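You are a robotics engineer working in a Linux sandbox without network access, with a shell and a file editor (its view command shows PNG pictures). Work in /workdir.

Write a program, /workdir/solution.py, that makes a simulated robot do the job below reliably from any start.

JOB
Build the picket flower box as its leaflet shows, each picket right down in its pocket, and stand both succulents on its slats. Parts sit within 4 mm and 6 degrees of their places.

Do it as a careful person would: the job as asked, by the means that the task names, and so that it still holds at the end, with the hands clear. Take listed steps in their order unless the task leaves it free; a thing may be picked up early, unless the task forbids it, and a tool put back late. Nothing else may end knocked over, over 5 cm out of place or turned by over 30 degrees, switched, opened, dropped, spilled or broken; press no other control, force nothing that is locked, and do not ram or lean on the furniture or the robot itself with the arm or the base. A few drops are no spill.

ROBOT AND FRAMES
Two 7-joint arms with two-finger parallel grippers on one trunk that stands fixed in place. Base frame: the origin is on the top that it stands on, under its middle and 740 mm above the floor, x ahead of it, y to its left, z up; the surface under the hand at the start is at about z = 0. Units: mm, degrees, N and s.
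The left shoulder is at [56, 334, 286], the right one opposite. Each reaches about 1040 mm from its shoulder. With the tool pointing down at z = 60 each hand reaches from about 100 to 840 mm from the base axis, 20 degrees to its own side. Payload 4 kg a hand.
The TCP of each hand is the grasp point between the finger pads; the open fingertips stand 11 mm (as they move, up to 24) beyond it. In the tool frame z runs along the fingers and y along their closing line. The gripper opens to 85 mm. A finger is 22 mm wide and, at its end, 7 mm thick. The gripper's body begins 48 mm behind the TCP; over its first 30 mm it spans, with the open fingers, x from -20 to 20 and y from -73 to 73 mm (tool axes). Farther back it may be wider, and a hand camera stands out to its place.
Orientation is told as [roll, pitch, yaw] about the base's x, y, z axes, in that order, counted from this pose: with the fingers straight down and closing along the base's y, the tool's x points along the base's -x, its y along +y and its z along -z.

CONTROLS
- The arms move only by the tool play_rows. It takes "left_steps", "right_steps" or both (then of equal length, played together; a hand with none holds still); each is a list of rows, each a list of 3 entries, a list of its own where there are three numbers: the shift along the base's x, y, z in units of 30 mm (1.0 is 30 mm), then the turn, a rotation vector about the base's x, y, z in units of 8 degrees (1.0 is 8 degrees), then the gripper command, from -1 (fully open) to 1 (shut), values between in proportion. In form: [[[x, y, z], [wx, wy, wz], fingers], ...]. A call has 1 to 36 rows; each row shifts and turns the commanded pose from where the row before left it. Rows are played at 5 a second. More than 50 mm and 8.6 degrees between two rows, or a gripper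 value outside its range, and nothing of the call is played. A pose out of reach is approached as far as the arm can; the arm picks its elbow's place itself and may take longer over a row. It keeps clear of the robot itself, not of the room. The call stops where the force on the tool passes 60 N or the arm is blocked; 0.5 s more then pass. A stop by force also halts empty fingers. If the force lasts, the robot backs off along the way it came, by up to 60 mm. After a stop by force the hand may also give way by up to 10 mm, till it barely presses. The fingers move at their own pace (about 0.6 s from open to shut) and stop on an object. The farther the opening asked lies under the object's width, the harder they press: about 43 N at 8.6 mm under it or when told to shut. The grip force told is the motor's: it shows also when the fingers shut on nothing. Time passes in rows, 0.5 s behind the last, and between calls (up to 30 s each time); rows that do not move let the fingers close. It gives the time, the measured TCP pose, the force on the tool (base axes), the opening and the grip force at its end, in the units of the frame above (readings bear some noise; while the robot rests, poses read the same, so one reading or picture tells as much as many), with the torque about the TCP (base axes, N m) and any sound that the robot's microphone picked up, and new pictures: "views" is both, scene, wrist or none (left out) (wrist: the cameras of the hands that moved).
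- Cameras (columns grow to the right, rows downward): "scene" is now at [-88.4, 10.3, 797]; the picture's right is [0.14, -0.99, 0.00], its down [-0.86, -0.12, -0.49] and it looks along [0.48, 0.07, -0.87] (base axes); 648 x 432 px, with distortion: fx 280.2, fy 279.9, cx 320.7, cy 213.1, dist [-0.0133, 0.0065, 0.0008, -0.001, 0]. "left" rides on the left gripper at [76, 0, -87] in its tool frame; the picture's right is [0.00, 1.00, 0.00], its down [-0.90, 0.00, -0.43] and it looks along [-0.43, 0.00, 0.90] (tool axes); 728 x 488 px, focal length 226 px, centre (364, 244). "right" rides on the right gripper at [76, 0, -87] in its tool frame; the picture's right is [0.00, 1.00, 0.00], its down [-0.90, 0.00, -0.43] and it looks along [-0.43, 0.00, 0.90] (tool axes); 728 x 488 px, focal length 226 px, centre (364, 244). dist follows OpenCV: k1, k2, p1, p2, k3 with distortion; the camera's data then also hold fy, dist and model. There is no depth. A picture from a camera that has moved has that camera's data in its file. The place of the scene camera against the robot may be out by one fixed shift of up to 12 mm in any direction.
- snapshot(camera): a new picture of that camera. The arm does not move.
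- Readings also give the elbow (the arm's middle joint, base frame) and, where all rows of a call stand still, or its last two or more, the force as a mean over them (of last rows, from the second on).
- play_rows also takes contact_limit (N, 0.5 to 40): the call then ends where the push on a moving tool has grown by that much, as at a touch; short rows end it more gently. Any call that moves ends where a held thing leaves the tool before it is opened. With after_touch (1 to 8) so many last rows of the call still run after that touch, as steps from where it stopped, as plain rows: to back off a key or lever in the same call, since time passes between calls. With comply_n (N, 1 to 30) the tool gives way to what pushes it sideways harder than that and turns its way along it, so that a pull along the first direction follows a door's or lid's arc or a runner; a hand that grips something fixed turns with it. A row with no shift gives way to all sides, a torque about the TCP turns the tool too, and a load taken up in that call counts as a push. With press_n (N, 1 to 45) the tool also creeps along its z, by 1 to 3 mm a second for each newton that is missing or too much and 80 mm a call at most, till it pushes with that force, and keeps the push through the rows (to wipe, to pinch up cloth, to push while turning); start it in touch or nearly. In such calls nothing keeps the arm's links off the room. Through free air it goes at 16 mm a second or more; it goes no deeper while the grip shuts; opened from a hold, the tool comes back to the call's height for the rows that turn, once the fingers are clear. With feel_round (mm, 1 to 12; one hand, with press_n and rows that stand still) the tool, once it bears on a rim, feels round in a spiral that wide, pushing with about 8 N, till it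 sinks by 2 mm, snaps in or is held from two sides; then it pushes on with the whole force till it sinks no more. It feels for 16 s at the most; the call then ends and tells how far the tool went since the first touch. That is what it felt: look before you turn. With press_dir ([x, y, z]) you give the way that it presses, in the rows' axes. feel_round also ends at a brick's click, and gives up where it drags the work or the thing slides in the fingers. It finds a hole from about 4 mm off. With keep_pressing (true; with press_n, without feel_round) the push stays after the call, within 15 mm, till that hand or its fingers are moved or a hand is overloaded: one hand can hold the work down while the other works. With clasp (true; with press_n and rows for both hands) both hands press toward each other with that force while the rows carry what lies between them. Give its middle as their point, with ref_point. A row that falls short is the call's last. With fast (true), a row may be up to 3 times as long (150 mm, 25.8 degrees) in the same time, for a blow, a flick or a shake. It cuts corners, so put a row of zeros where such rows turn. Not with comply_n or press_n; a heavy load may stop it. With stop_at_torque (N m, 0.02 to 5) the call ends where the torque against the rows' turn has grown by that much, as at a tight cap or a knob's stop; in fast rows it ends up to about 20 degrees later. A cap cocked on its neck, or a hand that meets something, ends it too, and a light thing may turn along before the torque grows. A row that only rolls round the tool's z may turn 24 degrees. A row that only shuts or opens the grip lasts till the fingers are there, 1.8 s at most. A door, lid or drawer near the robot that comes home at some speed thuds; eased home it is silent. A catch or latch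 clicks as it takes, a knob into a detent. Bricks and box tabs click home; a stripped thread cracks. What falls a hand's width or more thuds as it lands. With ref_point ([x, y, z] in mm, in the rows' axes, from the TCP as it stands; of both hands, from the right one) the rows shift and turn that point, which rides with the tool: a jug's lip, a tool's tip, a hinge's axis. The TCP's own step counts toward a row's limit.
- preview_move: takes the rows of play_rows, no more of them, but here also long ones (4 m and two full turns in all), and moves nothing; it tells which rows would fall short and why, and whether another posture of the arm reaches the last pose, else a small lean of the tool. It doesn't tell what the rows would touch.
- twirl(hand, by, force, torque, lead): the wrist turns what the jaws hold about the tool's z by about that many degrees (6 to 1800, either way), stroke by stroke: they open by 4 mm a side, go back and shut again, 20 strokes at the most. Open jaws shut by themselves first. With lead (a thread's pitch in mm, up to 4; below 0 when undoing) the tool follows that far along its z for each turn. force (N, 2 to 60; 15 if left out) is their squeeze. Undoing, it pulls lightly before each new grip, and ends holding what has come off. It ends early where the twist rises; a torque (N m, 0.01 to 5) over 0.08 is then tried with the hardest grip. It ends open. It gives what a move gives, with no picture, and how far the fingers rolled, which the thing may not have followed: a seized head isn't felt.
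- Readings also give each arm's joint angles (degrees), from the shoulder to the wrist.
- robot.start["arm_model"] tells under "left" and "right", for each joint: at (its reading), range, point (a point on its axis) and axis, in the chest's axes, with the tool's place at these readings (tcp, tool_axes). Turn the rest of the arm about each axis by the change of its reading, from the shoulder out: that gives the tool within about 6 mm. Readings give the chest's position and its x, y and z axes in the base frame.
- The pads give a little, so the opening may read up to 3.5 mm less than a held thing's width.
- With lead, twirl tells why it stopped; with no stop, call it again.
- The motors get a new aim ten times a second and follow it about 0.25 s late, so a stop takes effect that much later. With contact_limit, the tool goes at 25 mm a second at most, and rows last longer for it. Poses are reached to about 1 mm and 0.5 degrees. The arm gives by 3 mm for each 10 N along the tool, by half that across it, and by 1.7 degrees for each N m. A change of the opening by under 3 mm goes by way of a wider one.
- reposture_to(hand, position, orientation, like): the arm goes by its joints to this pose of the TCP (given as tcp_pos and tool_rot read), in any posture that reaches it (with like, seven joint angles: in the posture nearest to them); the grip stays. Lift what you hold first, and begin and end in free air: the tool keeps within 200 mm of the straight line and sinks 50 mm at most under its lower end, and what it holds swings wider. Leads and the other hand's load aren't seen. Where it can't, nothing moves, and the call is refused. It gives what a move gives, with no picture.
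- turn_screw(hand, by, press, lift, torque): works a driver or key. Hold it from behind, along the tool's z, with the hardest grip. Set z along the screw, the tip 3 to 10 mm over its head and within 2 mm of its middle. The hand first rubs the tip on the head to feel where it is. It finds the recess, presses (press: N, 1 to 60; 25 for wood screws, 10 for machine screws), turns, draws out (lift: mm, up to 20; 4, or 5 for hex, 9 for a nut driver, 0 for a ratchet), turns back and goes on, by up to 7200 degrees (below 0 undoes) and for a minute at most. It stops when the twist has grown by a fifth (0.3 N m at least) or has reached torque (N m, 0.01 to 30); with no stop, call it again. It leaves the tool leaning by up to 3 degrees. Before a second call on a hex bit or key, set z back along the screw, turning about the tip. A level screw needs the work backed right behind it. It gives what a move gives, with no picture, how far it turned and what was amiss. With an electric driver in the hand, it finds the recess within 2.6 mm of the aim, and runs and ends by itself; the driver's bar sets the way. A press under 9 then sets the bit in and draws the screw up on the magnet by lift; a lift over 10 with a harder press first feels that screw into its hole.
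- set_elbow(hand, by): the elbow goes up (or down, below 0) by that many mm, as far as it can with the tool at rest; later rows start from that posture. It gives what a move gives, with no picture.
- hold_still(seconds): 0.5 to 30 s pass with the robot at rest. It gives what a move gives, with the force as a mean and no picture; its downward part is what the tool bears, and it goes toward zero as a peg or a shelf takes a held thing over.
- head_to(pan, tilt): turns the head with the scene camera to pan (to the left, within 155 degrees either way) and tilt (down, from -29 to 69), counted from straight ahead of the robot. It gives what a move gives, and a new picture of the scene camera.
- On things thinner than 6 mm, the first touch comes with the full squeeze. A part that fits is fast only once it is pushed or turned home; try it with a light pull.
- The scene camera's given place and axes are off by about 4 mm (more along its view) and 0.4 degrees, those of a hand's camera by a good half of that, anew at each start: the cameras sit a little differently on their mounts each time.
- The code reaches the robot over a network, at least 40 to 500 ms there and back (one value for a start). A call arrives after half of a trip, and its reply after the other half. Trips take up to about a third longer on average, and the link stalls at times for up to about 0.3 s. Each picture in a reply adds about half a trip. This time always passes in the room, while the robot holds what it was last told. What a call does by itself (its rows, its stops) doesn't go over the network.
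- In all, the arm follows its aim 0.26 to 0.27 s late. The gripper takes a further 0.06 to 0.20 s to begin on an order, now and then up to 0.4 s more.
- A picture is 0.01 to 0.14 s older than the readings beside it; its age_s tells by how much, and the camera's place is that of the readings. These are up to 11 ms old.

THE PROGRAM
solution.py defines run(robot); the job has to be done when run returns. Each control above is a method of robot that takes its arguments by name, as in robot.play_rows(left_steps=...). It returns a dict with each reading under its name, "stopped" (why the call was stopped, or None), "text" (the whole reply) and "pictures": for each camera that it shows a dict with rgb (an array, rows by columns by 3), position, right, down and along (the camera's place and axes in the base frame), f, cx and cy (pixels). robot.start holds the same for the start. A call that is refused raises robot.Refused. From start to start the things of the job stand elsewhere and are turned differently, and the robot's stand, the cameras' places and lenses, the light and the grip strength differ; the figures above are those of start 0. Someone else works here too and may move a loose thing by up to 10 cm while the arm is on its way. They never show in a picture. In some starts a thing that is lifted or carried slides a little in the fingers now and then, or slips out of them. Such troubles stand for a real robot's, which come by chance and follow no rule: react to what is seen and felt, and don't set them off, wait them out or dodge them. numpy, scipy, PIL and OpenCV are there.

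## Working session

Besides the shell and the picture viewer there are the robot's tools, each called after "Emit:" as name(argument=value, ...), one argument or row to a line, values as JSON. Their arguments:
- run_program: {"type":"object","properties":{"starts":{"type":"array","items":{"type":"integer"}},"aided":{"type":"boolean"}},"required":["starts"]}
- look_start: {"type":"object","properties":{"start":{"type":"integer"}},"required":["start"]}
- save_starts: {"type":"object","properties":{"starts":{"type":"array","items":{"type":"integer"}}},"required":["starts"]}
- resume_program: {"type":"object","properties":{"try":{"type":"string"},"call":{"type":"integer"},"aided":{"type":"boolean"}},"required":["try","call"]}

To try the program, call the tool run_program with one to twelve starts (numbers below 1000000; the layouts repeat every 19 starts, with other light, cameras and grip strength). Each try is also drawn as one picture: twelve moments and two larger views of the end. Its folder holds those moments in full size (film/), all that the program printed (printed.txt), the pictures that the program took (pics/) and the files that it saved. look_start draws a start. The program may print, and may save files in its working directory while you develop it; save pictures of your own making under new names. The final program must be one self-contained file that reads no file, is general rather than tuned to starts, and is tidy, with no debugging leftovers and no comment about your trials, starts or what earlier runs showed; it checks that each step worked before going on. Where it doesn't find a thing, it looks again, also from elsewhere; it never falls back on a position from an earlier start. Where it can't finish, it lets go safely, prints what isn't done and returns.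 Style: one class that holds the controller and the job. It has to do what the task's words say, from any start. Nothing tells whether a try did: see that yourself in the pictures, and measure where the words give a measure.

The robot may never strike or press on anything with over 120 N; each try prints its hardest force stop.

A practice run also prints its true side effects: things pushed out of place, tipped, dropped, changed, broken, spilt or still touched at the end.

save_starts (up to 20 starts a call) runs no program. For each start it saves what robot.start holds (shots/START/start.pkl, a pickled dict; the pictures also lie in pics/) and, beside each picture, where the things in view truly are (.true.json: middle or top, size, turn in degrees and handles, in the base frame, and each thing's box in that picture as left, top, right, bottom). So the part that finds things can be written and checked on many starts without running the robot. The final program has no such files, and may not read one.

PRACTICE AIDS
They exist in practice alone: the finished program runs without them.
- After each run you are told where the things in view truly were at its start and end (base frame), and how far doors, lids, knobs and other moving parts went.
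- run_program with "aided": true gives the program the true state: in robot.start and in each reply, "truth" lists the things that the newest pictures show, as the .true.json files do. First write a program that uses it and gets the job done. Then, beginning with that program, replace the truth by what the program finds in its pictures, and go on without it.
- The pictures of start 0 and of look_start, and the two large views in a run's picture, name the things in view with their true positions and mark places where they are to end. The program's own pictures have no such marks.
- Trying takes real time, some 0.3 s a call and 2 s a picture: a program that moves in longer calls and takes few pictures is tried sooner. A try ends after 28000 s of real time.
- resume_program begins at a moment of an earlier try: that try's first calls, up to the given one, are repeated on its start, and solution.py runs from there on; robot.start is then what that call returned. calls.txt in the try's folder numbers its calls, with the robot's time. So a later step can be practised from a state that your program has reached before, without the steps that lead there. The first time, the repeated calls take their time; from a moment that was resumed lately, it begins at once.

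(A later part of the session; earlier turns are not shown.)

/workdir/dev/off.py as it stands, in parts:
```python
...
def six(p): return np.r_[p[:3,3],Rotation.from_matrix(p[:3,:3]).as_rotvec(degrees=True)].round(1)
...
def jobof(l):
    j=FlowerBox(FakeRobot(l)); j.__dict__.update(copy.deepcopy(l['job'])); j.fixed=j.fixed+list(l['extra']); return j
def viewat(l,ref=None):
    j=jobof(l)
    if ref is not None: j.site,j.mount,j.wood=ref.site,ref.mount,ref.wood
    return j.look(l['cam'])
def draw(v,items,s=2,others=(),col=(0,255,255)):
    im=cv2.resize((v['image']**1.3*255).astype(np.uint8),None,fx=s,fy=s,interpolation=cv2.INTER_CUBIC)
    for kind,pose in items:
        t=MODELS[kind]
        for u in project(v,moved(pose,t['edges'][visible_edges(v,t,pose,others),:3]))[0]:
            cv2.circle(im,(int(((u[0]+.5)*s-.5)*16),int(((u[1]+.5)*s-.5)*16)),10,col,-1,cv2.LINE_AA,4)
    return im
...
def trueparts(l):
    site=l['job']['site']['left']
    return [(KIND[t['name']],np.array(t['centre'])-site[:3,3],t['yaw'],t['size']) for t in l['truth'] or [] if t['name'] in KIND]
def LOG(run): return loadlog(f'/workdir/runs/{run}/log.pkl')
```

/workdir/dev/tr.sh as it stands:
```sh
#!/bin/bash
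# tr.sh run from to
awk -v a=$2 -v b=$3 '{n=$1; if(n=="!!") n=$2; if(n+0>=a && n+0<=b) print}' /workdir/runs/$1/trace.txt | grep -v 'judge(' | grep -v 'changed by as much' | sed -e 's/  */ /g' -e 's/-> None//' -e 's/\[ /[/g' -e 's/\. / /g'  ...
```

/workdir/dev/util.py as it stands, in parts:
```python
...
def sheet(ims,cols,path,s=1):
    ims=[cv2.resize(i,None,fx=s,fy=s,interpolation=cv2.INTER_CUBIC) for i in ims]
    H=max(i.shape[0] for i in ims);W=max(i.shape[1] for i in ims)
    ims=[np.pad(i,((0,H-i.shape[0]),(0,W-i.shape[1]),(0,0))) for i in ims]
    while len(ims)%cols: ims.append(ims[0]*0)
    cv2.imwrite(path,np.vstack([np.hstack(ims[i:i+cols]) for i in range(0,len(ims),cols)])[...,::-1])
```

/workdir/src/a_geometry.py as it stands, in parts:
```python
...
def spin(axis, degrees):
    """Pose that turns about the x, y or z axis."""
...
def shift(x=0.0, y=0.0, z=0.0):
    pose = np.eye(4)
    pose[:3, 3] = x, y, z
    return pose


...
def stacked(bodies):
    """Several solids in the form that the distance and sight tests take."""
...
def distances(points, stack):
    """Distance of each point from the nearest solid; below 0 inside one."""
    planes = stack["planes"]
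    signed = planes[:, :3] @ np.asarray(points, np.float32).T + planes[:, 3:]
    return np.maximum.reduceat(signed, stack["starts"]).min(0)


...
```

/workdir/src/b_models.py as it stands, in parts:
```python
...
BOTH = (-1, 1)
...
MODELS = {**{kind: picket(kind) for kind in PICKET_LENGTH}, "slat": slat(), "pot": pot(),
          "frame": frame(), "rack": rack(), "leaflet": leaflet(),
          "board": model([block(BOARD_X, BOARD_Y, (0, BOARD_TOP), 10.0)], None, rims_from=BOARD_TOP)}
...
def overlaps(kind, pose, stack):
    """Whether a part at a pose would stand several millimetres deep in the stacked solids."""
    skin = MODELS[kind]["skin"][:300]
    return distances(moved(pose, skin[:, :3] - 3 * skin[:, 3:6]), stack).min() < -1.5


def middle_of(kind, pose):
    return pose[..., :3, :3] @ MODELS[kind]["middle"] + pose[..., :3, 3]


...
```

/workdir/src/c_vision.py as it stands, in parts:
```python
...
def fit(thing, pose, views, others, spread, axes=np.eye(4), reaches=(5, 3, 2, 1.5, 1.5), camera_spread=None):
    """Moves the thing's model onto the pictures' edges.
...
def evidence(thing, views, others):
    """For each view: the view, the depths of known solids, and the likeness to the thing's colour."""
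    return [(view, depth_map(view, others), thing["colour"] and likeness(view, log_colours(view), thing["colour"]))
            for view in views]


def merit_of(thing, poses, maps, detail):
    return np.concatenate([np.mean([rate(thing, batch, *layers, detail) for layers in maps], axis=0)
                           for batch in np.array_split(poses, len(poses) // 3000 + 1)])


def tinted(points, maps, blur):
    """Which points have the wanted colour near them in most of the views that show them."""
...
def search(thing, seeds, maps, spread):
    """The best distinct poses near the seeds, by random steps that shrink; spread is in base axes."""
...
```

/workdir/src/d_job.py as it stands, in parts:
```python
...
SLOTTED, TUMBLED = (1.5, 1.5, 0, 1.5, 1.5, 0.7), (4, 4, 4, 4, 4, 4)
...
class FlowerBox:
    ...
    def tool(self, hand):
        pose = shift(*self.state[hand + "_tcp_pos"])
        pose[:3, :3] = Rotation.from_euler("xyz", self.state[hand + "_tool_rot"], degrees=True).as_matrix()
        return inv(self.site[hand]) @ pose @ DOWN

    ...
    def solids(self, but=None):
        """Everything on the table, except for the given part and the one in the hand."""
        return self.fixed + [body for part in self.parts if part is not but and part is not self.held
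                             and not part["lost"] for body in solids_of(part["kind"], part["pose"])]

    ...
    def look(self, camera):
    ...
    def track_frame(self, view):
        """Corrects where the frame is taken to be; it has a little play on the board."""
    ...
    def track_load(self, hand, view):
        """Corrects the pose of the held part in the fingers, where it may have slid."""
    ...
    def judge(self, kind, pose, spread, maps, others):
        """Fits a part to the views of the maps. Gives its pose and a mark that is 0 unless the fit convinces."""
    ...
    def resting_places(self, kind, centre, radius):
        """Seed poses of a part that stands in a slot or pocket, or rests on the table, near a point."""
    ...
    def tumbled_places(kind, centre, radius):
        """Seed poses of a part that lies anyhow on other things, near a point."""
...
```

View /tmp/s.png

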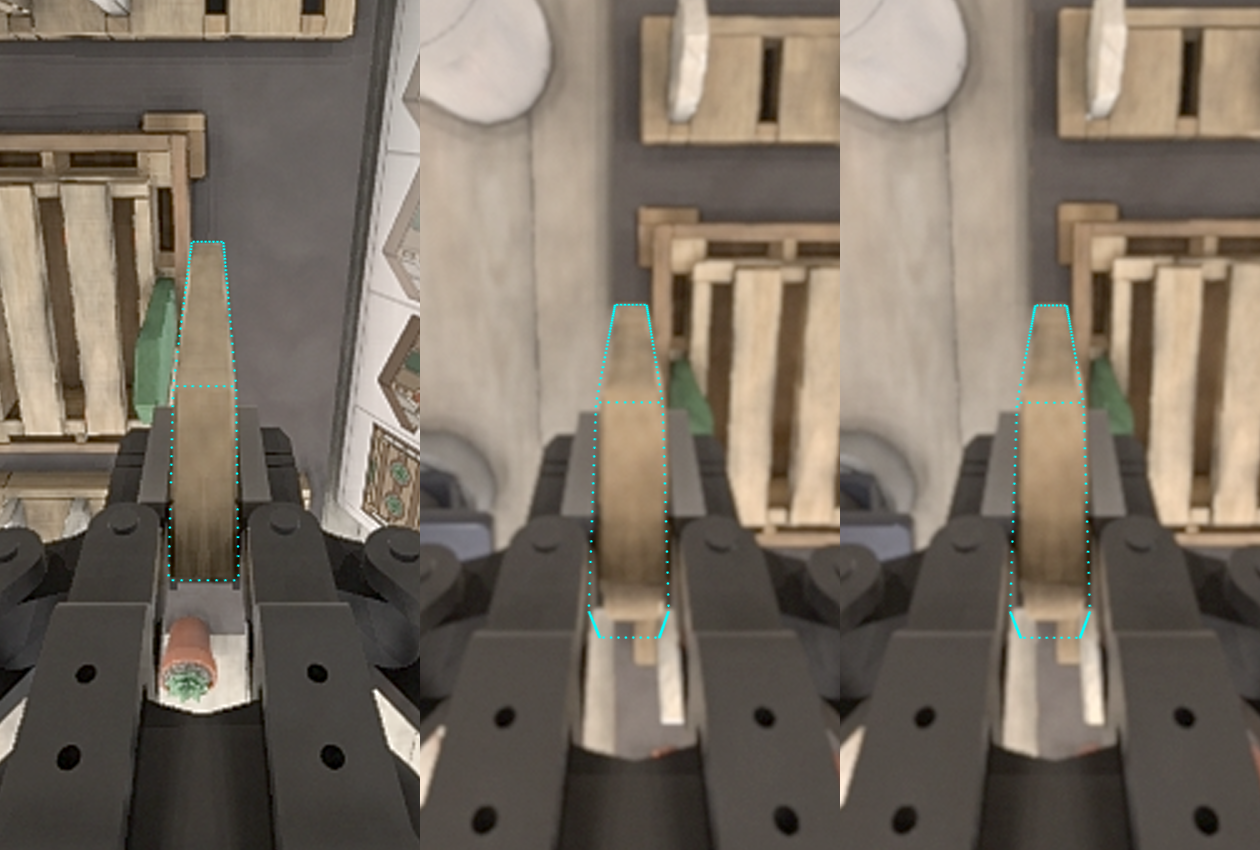

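```bash
cd /workdir && cat > /tmp/a.py <<'E'
exec(open('/workdir/dev/off.py').read())
for run in ('008_start0','008_start1','008_start3'):
  L=LOG(run);ims=[]
  for i,l in enumerate(L):
    if not l['job']['held'] or l['job']['held']['kind']!='slat': continue
    j=jobof(l)
    v=j.look(l['cam']);tool=j.tool(l['cam']);k='slat';site=j.site[l['cam']]
    before=j.in_hand.copy()
    j.track_load(l['cam'],v)
    c=[np.array(t['centre']) for t in l['truth'] if t['name']=='pot slat']
    m=middle_of(k,site@tool@before);t=min(c,key=lambda t:np.linalg.norm(t-m))
    fr=[np.array(t['centre']) for t in l['truth'] if 'frame' in t['name']]
    print(run[-1],i,l['cam'],six(j.in_hand),'err before',m-t,'after',middle_of(k,site@tool@j.in_hand)-t,'frame',site[:2,3]-fr[0][:2] if fr else '')
    if run=='008_start0' and i in(11,12,14,20): ims.append(draw(v,[(k,tool@j.in_hand)],2.5)[150:950,650:1170])
  if ims: sheet(ims,4,'/tmp/s.png')
E
python /tmp/a.py
```

```text
0 11 left [  2.1   0.4  28.7 179.2   0.1 -17.1] err before [-0.5  1.6 -0.5] after [-1.   1.7 -0.3] frame [-0.6 -0.5]
0 12 left [  2.3   0.5  29.1 179.2   0.1 -17.1] err before [-0.7  1.5  0.2] after [-0.7  1.3 -0.2] frame [-0.7 -0.3]
0 13 left [  3.7   0.6  30.1 179.1   0.  -18.3] err before [-0.4  1.2 -0.2] after [-0.5  0.2 -1.5] frame [-0.7 -0.3]
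0 14 left [   4.2    0.6   32.  -179.1    0.1   18.3] err before [-0.2  0.1 -1.4] after [-0.2 -0.  -3.4] frame [-0.7 -0.3]
0 15 left [   4.2    0.7   31.7 -179.     0.2   18.4] err before [-0.2 -0.1 -3.6] after [-0.3 -0.1 -3.3] frame [-0.8 -0.4]
0 16 left [   4.     0.5   30.9 -179.1    0.2   18. ] err before [-0.6 -0.3 -2.9] after [-0.4 -0.3 -2. ] frame [-0.8 -0.5]
0 17 left [   4.     0.4   31.9 -179.     0.2   18.4] err before [-0.6  0.2 -2.2] after [-0.6  0.4 -3.2] frame [-0.8 -0.5]
0 18 left [   4.     0.5   31.1 -179.1    0.3   17.8] err before [-0.4  0.7 -3.6] after [-0.5  0.5 -2.9] frame [-0.7 -0.3]
0 19 left [   4.2    0.6   31.6 -179.     0.3   18.6] err before [-0.3 -0.2 -3.2] after [-0.3 -0.2 -3.7] frame [-0.7 -0.4]
0 20 left [   3.8    0.6   32.  -179.     0.3   18.4] err before [-0.8  0.2 -3.4] after [-0.8  0.6 -3.7] frame [-0.8 -0.4]
0 21 left [   4.     0.6   31.2 -179.1    0.3   18. ] err before [-1.1  0.  -3.9] after [-1.  -0.4 -3.1] frame [-0.8 -0.4]
0 22 left [   3.6    0.6   30.6 -179.1    0.3   18. ] err before [-1.  -0.5 -2.9] after [-1.  -0.2 -2.3] frame [-0.8 -0.5]
0 23 left [   3.7    0.4   32.4 -179.1    0.4   18.1] err before [-1.3  0.4 -2.1] after [-1.1  0.7 -3.9] frame [-0.8 -0.5]
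0 24 left [   4.2    0.6   32.2 -179.     0.3   18.4] err before [-0.8  0.8 -4.1] after [-1.   0.2 -4. ] frame [-0.8 -0.3]
0 27 left [-37.2   0.5  36.3 179.    0.4 -18.6] err before [-0.7  1.2  0.4] after [-1.2  1.3  0.3] frame [-0.7 -0.3]
1 11 right [   0.2   -0.2   27.7 -180.     0.    -1.6] err before [-0.6 -1.6  0.4] after [-0.8 -1.3 -0.6] frame [-0.6 -0.8]
1 12 right [   0.2   -0.2   27.7 -180.    -0.    -1.8] err before [-0.7 -0.5 -0.6] after [-0.7 -0.4 -0.5] frame [-0.7 -1.1]
1 24 right [   1.4    0.4   26.6 -180.    -0.    -0. ] err before [ 0.2  0.7 -0.9] after [-0.2 -0.7 -1. ] frame [-0.6 -0.9]
3 11 right [   0.1    0.6   26.4 -180.    -0.2    0.8] err before [ 0.4  1.  -0.3] after [ 1.   0.7 -0.1] frame [ 0.2 -0.7]
3 12 right [   0.5    1.    26.6 -180.    -0.3    0.5] err before [ 0.7  0.1 -0.1] after [ 1.1  0.6 -0.3] frame [ 0.3 -0.7]
3 15 left [  2.4   0.4  26.9 179.1   0.1 -18.2] err before [ 0.4  1.  -0.2] after [-0.   0.4  0.4] frame [-0.8  1. ]
3 16 left [  2.8   0.7  29.7 179.3   0.1 -15.9] err before [-0.2  0.7  0.9] after [-0.5  0.6 -1.8] frame [-1.   0.9]
```

View /tmp/s.png

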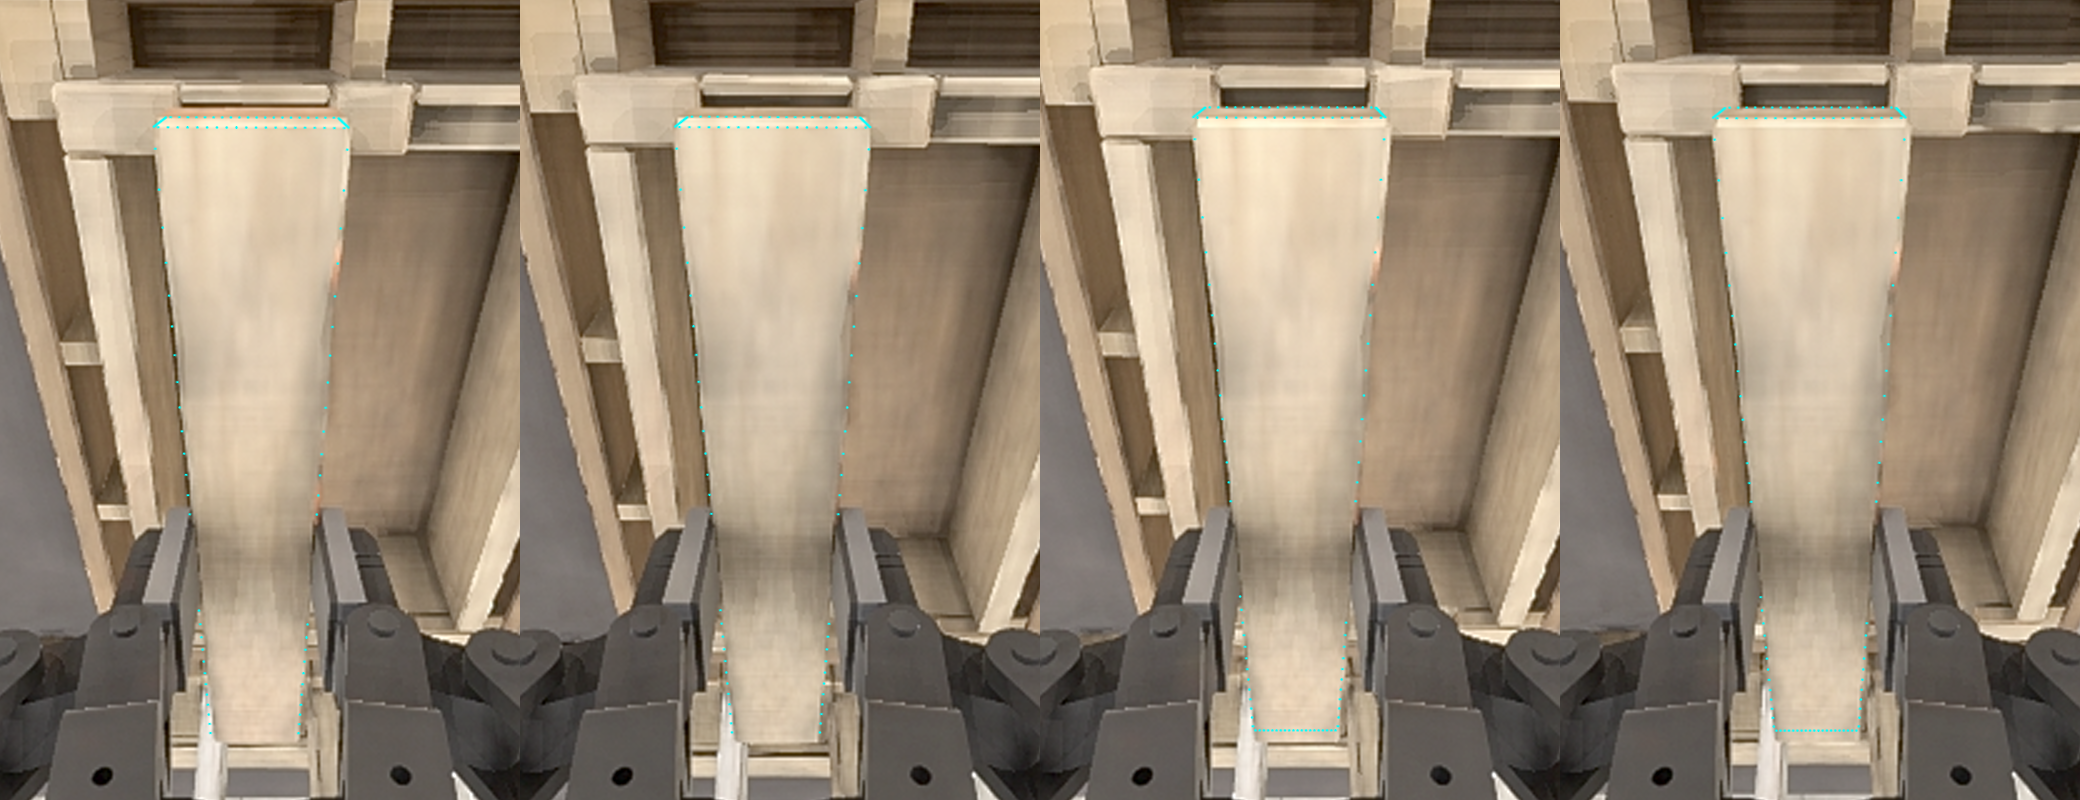

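```bash
cd /workdir && cat > /tmp/a.py <<'E'
exec(open('/workdir/dev/off.py').read())
ims=[]
for run,idx in (('008_start2',(12,40,41,42)),('008_start0',(25,28,84)),('008_start1',(13,25,68)),('008_start3',(13,17,54))):
  L=LOG(run)
  for i in idx:
    l=L[i];j=jobof(l);v=j.look(l['cam']);j.track_frame(v)
    for part in j.parts:
        if part['kind']!='slat' or not part['seat']: continue
        pose=part['seat']['pose'];others=j.solids(part);th=MODELS['slat'];maps=evidence(th,[v],others)
        out=[]
        for p,sp in [(pose,(1.5,1.5,1.5,1.5,1.5,1))]+[(pose@shift(a*79.5)@spin('y',-a*15.5)@shift(-a*(79.5-8)),TUMBLED) for a in BOTH]:
            q,su,se=fit(th,p,[v],others,sp,reaches=(4,3,2,1.5))
            out.append('su %.2f se %.2f me %.2f'%(su,se,merit_of(th,q[None],maps,400)[0]))
        print(run[-1],i,pose[0,3],' | '.join(out))
    if run=='008_start2': ims.append(draw(v,[('slat',p['seat']['pose']) for p in j.parts if p['kind']=='slat' and p['seat']],2.5)[100:750,650:1200])
sheet(ims,4,'/tmp/s.png')
E
python /tmp/a.py
```

```text
2 12 23.0 su 0.90 se 1.00 me 0.97 | su 0.63 se 0.98 me 0.78 | su 0.72 se 0.99 me 0.83
2 40 -23.0 su 0.56 se 0.97 me 0.17 | su 0.99 se 0.79 me 0.53 | su 0.63 se 0.77 me 0.33
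2 40 23.0 su 0.98 se 1.00 me 0.74 | su 0.70 se 0.81 me 0.57 | su 0.81 se 1.00 me 0.58
2 41 -23.0 su 0.65 se 0.94 me 0.38 | su 0.81 se 0.99 me 0.42 | su 0.70 se 0.84 me 0.50
2 41 23.0 su 0.87 se 0.80 me 0.51 | su 0.63 se 0.97 me 0.38 | su 0.69 se 1.15 me 0.60
2 42 -23.0 su 0.60 se 0.72 me 0.53 | su 0.90 se 0.98 me 0.78 | su 0.55 se 0.71 me 0.43
2 42 23.0 su 1.00 se 0.72 me 0.81 | su 0.63 se 0.99 me 0.80 | su 0.62 se 0.94 me 0.68
0 25 23.0 su 0.96 se 1.00 me 1.04 | su 0.88 se 0.98 me 0.89 | su 0.73 se 0.81 me 0.90
0 28 23.0 su 0.99 se 1.00 me 1.04 | su 0.86 se 0.98 me 0.89 | su 0.75 se 0.98 me 0.90
0 28 -23.0 su 0.91 se 0.93 me 1.02 | su 0.92 se 1.09 me 0.86 | su 0.88 se 0.83 me 0.83
0 84 23.0 su 0.97 se 0.77 me 0.58 | su 0.64 se 0.66 me 0.49 | su 0.77 se 0.68 me 0.47
0 84 -23.0 su 0.83 se 0.53 me 0.25 | su 0.80 se 0.35 me 0.20 | su 0.91 se 0.28 me 0.23
1 13 23.0 su 1.00 se 1.00 me 1.00 | su 0.93 se 0.81 me 0.85 | su 0.73 se 1.00 me 0.78
1 25 23.0 su 1.00 se 1.00 me 1.05 | su 0.87 se 0.84 me 0.83 | su 0.81 se 0.81 me 0.83
1 25 -23.0 su 0.99 se 0.76 me 1.00 | su 0.91 se 0.98 me 0.85 | su 0.77 se 0.96 me 0.86
1 68 23.0 su 0.99 se 0.77 me 0.57 | su 0.98 se 0.58 me 0.48 | su 0.91 se 0.64 me 0.57
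1 68 -23.0 su 0.94 se 0.56 me 0.31 | su 0.82 se 0.42 me 0.33 | su 0.79 se 0.46 me 0.24
3 13 23.0 su 0.95 se 1.00 me 1.05 | su 0.89 se 0.81 me 0.85 | su 0.83 se 0.81 me 0.86
3 17 23.0 su 0.97 se 1.00 me 1.04 | su 0.92 se 0.81 me 0.85 | su 0.87 se 0.81 me 0.86
3 17 -23.0 su 0.99 se 0.97 me 1.03 | su 0.76 se 0.89 me 0.85 | su 0.81 se 0.98 me 0.91
3 54 23.0 su 0.96 se 0.77 me 0.52 | su 0.80 se 0.67 me 0.42 | su 0.90 se 0.59 me 0.42
3 54 -23.0 su 0.89 se 0.58 me 0.31 | su 0.91 se 0.41 me 0.30 | su 0.98 se 0.39 me 0.28
```

View /tmp/s.png

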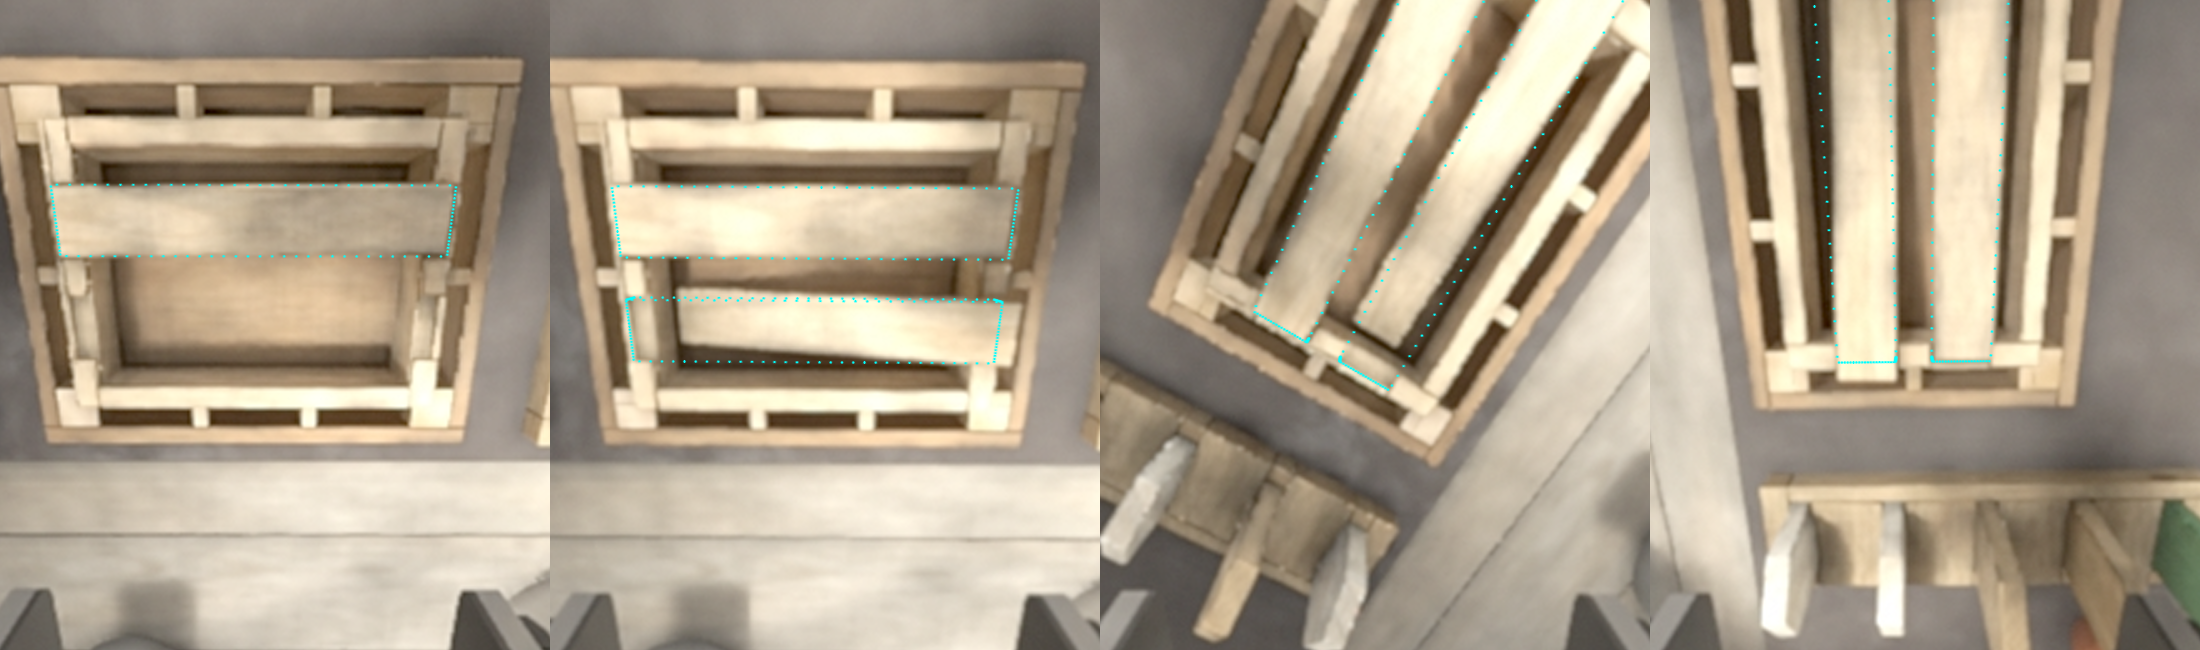

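```bash
cd /workdir && cat > /tmp/a.py <<'E'
exec(open('/workdir/dev/off.py').read())
L=LOG('008_start2');ims=[]
for idx in ((17,18),(24,25)):
    j=jobof(L[idx[-1]]);vs=[viewat(L[i]) for i in idx];part=[p for p in j.parts if p['lost']][0]
    print([t for t in trueparts(L[idx[0]]) if t[0]=='slat'],[L[i]['call'] for i in idx])
    c=middle_of('slat',part['pose']);th=MODELS['slat'];others=j.solids(part);maps=evidence(th,vs,others);whole=stacked(others)
    for seeds,spread in j.resting_places('slat',c[:2],200)[:2]+j.tumbled_places('slat',c,140):
        seeds=seeds[tinted(middle_of('slat',seeds),maps,5)];seeds=seeds[distances(middle_of('slat',seeds),whole)>3]
        seeds=search(th,seeds,maps,np.multiply(spread,1.2))
        for s in seeds[:3]:
            p,su,se=fit(th,s,vs,others,spread,reaches=(4,3,2,1.5))
            print(spread,six(p),middle_of('slat',p),'su %.2f se %.2f me %.2f'%(su,se,merit_of(th,p[None],maps,400)[0]),j.judge('slat',s,spread,maps,others)[1],overlaps('slat',p,whole))
        if spread==TUMBLED: ims+=[draw(v,[('slat',fit(th,seeds[0],vs,others,spread,reaches=(4,3,2,1.5))[0])],1.3) for v in vs]
sheet(ims,2,'/tmp/s.png')
E
python /tmp/a.py
```

```text
[('slat', array([23.1,  2.4, 73. ]), 90.0, [175.0, 28.0, 14.0]), ('slat', array([  4.1, 282.4,  19. ]), -177.0, [175.0, 28.0, 14.0])] [83, 87]
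(4, 4, 0, 0, 0, 4) [  3.7 280.5  12.    0.    0.    2.5] [  3.7 280.5  19. ] su 0.88 se 1.67 me 0.81 1.6846345067460895 False
(4, 4, 0, 0, 0, 4) [  3.7 280.5  12.    0.    0.    2.5] [  3.7 280.5  19. ] su 0.88 se 1.67 me 0.81 1.6845195156314 False
(4, 4, 0, 0, 0, 4) [  3.7 280.4  12.    0.    0.    2.5] [  3.7 280.4  19. ] su 0.88 se 1.67 me 0.81 1.6880803130048534 False
(4, 4, 0, 0, 0, 4) [  2.5 289.   26.   89.9   5.3   5.3] [  3.3 282.1  26. ] su 0.61 se 1.54 me 0.68 1.29053299529102 False
(4, 4, 0, 0, 0, 4) [   3.8  269.6   26.     2.8 -126.  -126. ] [  3.5 276.6  26. ] su 0.71 se 1.54 me 0.65 1.3659151900104392 False
(4, 4, 0, 0, 0, 4) [  2.7 291.2  26.   89.9   3.9   3.9] [  3.3 284.2  26. ] su 0.64 se 1.54 me 0.66 1.3026349438579459 False
(4, 4, 4, 4, 4, 4) [  2.8 281.1  28.8  -4.2 177.9  -9.3] [  3.1 280.4  21.9] su 0.91 se 1.96 me 1.02 1.9349007885560368 False
(4, 4, 4, 4, 4, 4) [  2.5 281.1  28.9  -4.2 177.1  -8.1] [  2.8 280.5  21.9] su 0.94 se 1.92 me 0.79 1.725648532550021 False
(4, 4, 4, 4, 4, 4) [  2.4 281.2  29.   -4.2 176.8  -8.5] [  2.8 280.5  22. ] su 0.93 se 1.92 me 0.80 1.722471397060405 False
[('slat', array([23.1,  2.4, 73. ]), 90.0, [175.0, 28.0, 14.0]), ('slat', array([ 21.1, 276.4,  19. ]), -175.0, [175.0, 28.0, 14.0])] [131, 134]
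(4, 4, 0, 0, 0, 4) [ 20.9 275.5  12.    0.    0.    4.6] [ 20.9 275.5  19. ] su 0.88 se 1.67 me 0.87 1.7500404174161917 False
(4, 4, 0, 0, 0, 4) [ 20.9 275.5  12.    0.    0.    4.6] [ 20.9 275.5  19. ] su 0.88 se 1.67 me 0.87 1.7500404174161917 False
(4, 4, 0, 0, 0, 4) [ 20.9 275.5  12.    0.    0.    4.6] [ 20.9 275.5  19. ] su 0.88 se 1.67 me 0.87 1.7500404174161917 False
(4, 4, 0, 0, 0, 4) [  21.2  272.9   26.     6.5 -124.2 -124.2] [ 20.5 279.9  26. ] su 0.61 se 1.79 me 0.61 1.2127943022383563 False
(4, 4, 0, 0, 0, 4) [ 19.5 284.1  26.   89.8   6.3   6.3] [ 20.5 277.2  26. ] su 0.57 se 1.79 me 0.60 1.1722315712922644 False
(4, 4, 0, 0, 0, 4) [ 17.3 284.   26.   89.8   6.4   6.4] [ 18.3 277.   26. ] su 0.54 se 1.79 me 0.63 0.0 False
(4, 4, 4, 4, 4, 4) [  20.9  273.8   12.5    1.2  -12.2 -175.1] [ 20.8 274.7  19.5] su 0.98 se 1.58 me 1.03 2.013603401086815 False
(4, 4, 4, 4, 4, 4) [  20.9  273.8   12.     1.2  -10.8 -175.1] [ 20.8 274.7  18.9] su 0.98 se 1.58 me 1.04 2.019332418696474 False
(4, 4, 4, 4, 4, 4) [  20.9  273.9   12.     1.2  -10.5 -175.2] [ 20.8 274.7  18.9] su 0.98 se 1.58 me 1.03 2.013570571499243 False
```

View /tmp/s.png

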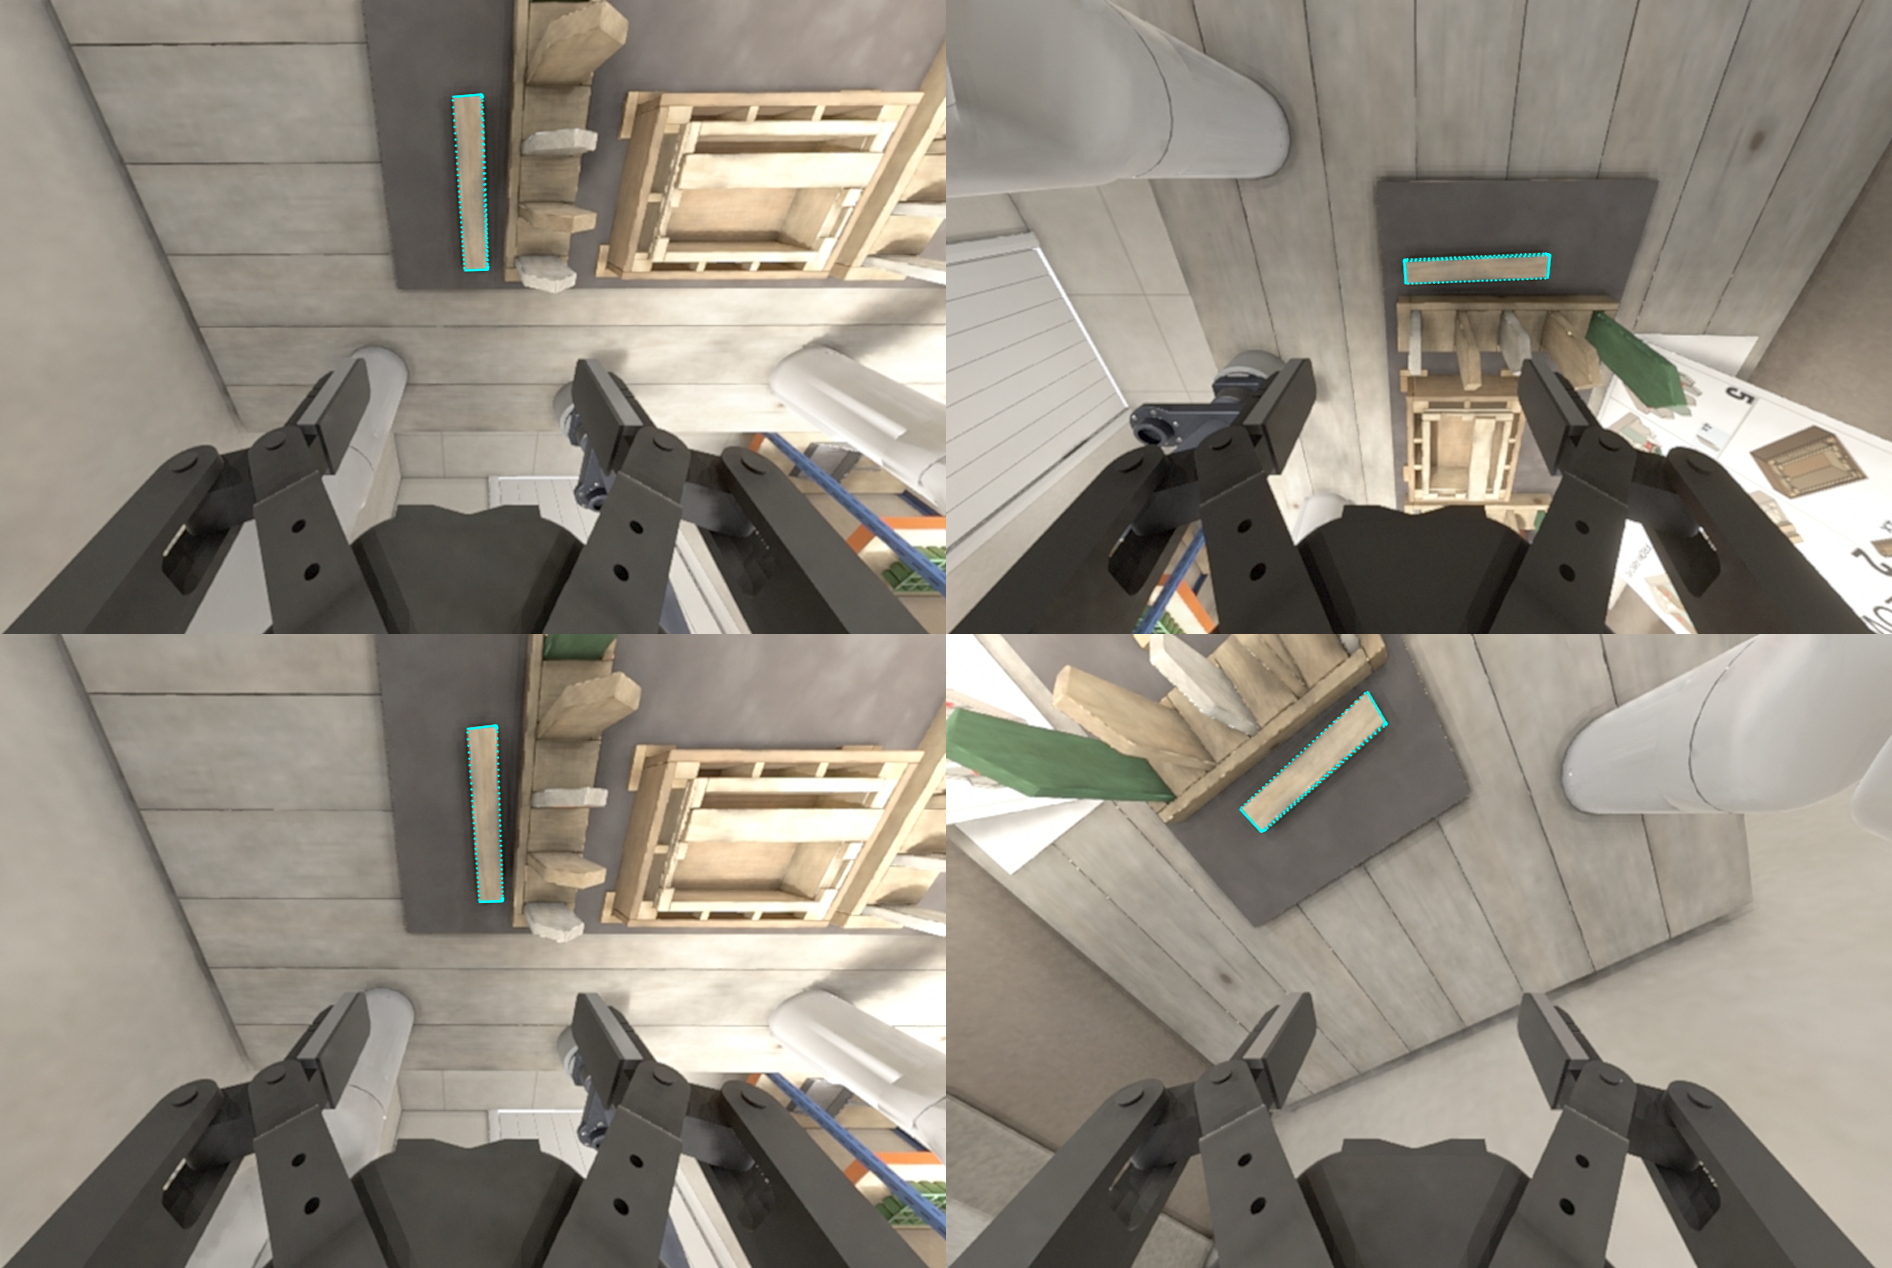

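```bash
cd /workdir && dev/tr.sh 008_start1 440 480 190 | grep -v 'spot(' | grep -v track_frame | head -40; for s in 0 1 2 3; do grep -n 'is_seated' -A1 runs/008_start$s/trace.txt | grep 'judge(' | grep -v slat | sed -e 's/.*judge(\([a-z]*\),.*], \([-0-9.]*\)\] *$/\1:\2/' | tr '\n' ' ' | cut -c1-600; echo; done
```

```text
 440 put(right, seat(pot [0 40 80]), [0 40 80 0 0 150]) -> True 
 440 travel(right, [0.6 40 156.6 180 0 -0.5])  q[41 17 -14 119 5 45 -58]
 443 track_load(right, view59)  [-1.4 0.3 52.7 46.6 -173.8 0 ]
 445 sink( -9, 1.20, 4) -> 0.32 off [0.8 -0.3] F [-0.3, 0.3, 0.4] T [-0.01, 0.0, 0.01]
 446 release(right, 74.20)  
 448 inspect([<pot [0 40 80 0 0 150] R seated>], right)  
 448 travel(right, [-60 0 270 180 0 0], 85.00)  q[41 -2 -16 116 -1 66 -56]
 451 is_seated(<pot [0 40 80 0 0 150] R seated>, [view60]) -> True 
451 fill(seat(pot [0 -40 80]))  cpu19
 451 pick(move(left <pot [-85.4 -312.6 12 0 0 0 ] R> cost 87 grip [-13.6 0 50.8 -102 132.9 -13.4] open 74/74 to [0 -40 80 0 0 75])) -> True gap 55.4
 451 travel(left, [-85.4 -312.6 119.4 102 -132.9 13.4], 74.20)  q[76 62 -6 39 -2 65 27]
 451 travel(right, [73.3 -440.4 340 180 -0.5 0 ], 85.00)  q[-12 6 28 95 -3 80 41]
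 457 confirm(<pot [-85.4 -312.6 12 0 0 0 ] R>, [view61]) -> True <pot [-88.6 -312.5 12 0 0 0 ] R>
 463 put(left, seat(pot [0 -40 80]), [0 -40 80 0 0 75]) RAISED no free way for the left hand
 463 travel(left, [0.4 -40.2 157.6 168.8 -45.2 22.2]) RAISED no free way for the left hand
 463 recover()  
 464 put(left, seat(pot [22 -320 12]), [22 -320 12 0 0 30]) -> True 
 464 travel(left, [22.1 -320.4 89.6 134.8 -103.5 17.8])  q[73 68 1 31 -2 65 2]
 467 track_load(left, view62)  [-14.2 -0.1 51.5 -102 132.9 -13.5]
 472 sink( -9, 1.20, 4) -> 0.25 off [0 1] F [0.6, 0.0, 0.0] T [0.04, 0.03, 0.01]
 473 release(left, 74.20)  
 475 hunt(<pot [22 -319 12.3 -0.1 0.2 30 ] R LOST>)  <pot [22.4 -317.8 12 0 0 0 ] R> cpu12
 475 travel(right, [-7.9 -370.8 290 155.9 90 0 ], 85.00)  q[-8 -9 24 117 4 71 90]
 475 travel(left, [78.4 439.4 340 180 -0.7 0 ], 85.00)  q[18 -4 19 104 2 80 1]
green:1.63 green:1.38 pine:1.33 pine:1.36 pine:1.57 pine:1.34 white:1.36 white:1.49 white:1.31 white:1.32 pot:1.45 pot:1.45 green:1.44 green:1.53 pine:1.33 pine:1.45 pine:1.41 pine:1.36 white:1.41 white:1.33 white:1.32 white:1.21 pot:1.41 pot:1.40 

green:1.59 green:1.46 pine:1.60 pine:1.52 pine:1.51 pine:1.47 white:1.41 white:1.49 white:1.26 white:1.24 pot:1.51 pot:1.46 green:1.55 green:1.55 pine:1.44 pine:1.57 pine:1.20 pine:1.51 white:1.26 white:1.27 white:1.48 white:1.49 pot:1.52 pot:1.44 

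green:1.59 green:1.51 pine:1.54 pine:1.34 pine:1.63 pine:1.47 white:1.57 white:1.47 white:1.39 white:1.23 pot:0.00 pot:0.00 pot:0.00 

green:1.64 green:1.56 pine:1.54 pine:1.42 pine:1.63 pine:1.43 white:1.45 white:1.37 white:1.35 white:1.30 pot:1.46 pot:1.44 green:1.71 green:1.48 pine:1.43 pine:1.27 pine:1.68 pine:1.52 white:1.30 white:1.37 white:1.29 white:1.46 pot:1.46 pot:1.54 
```

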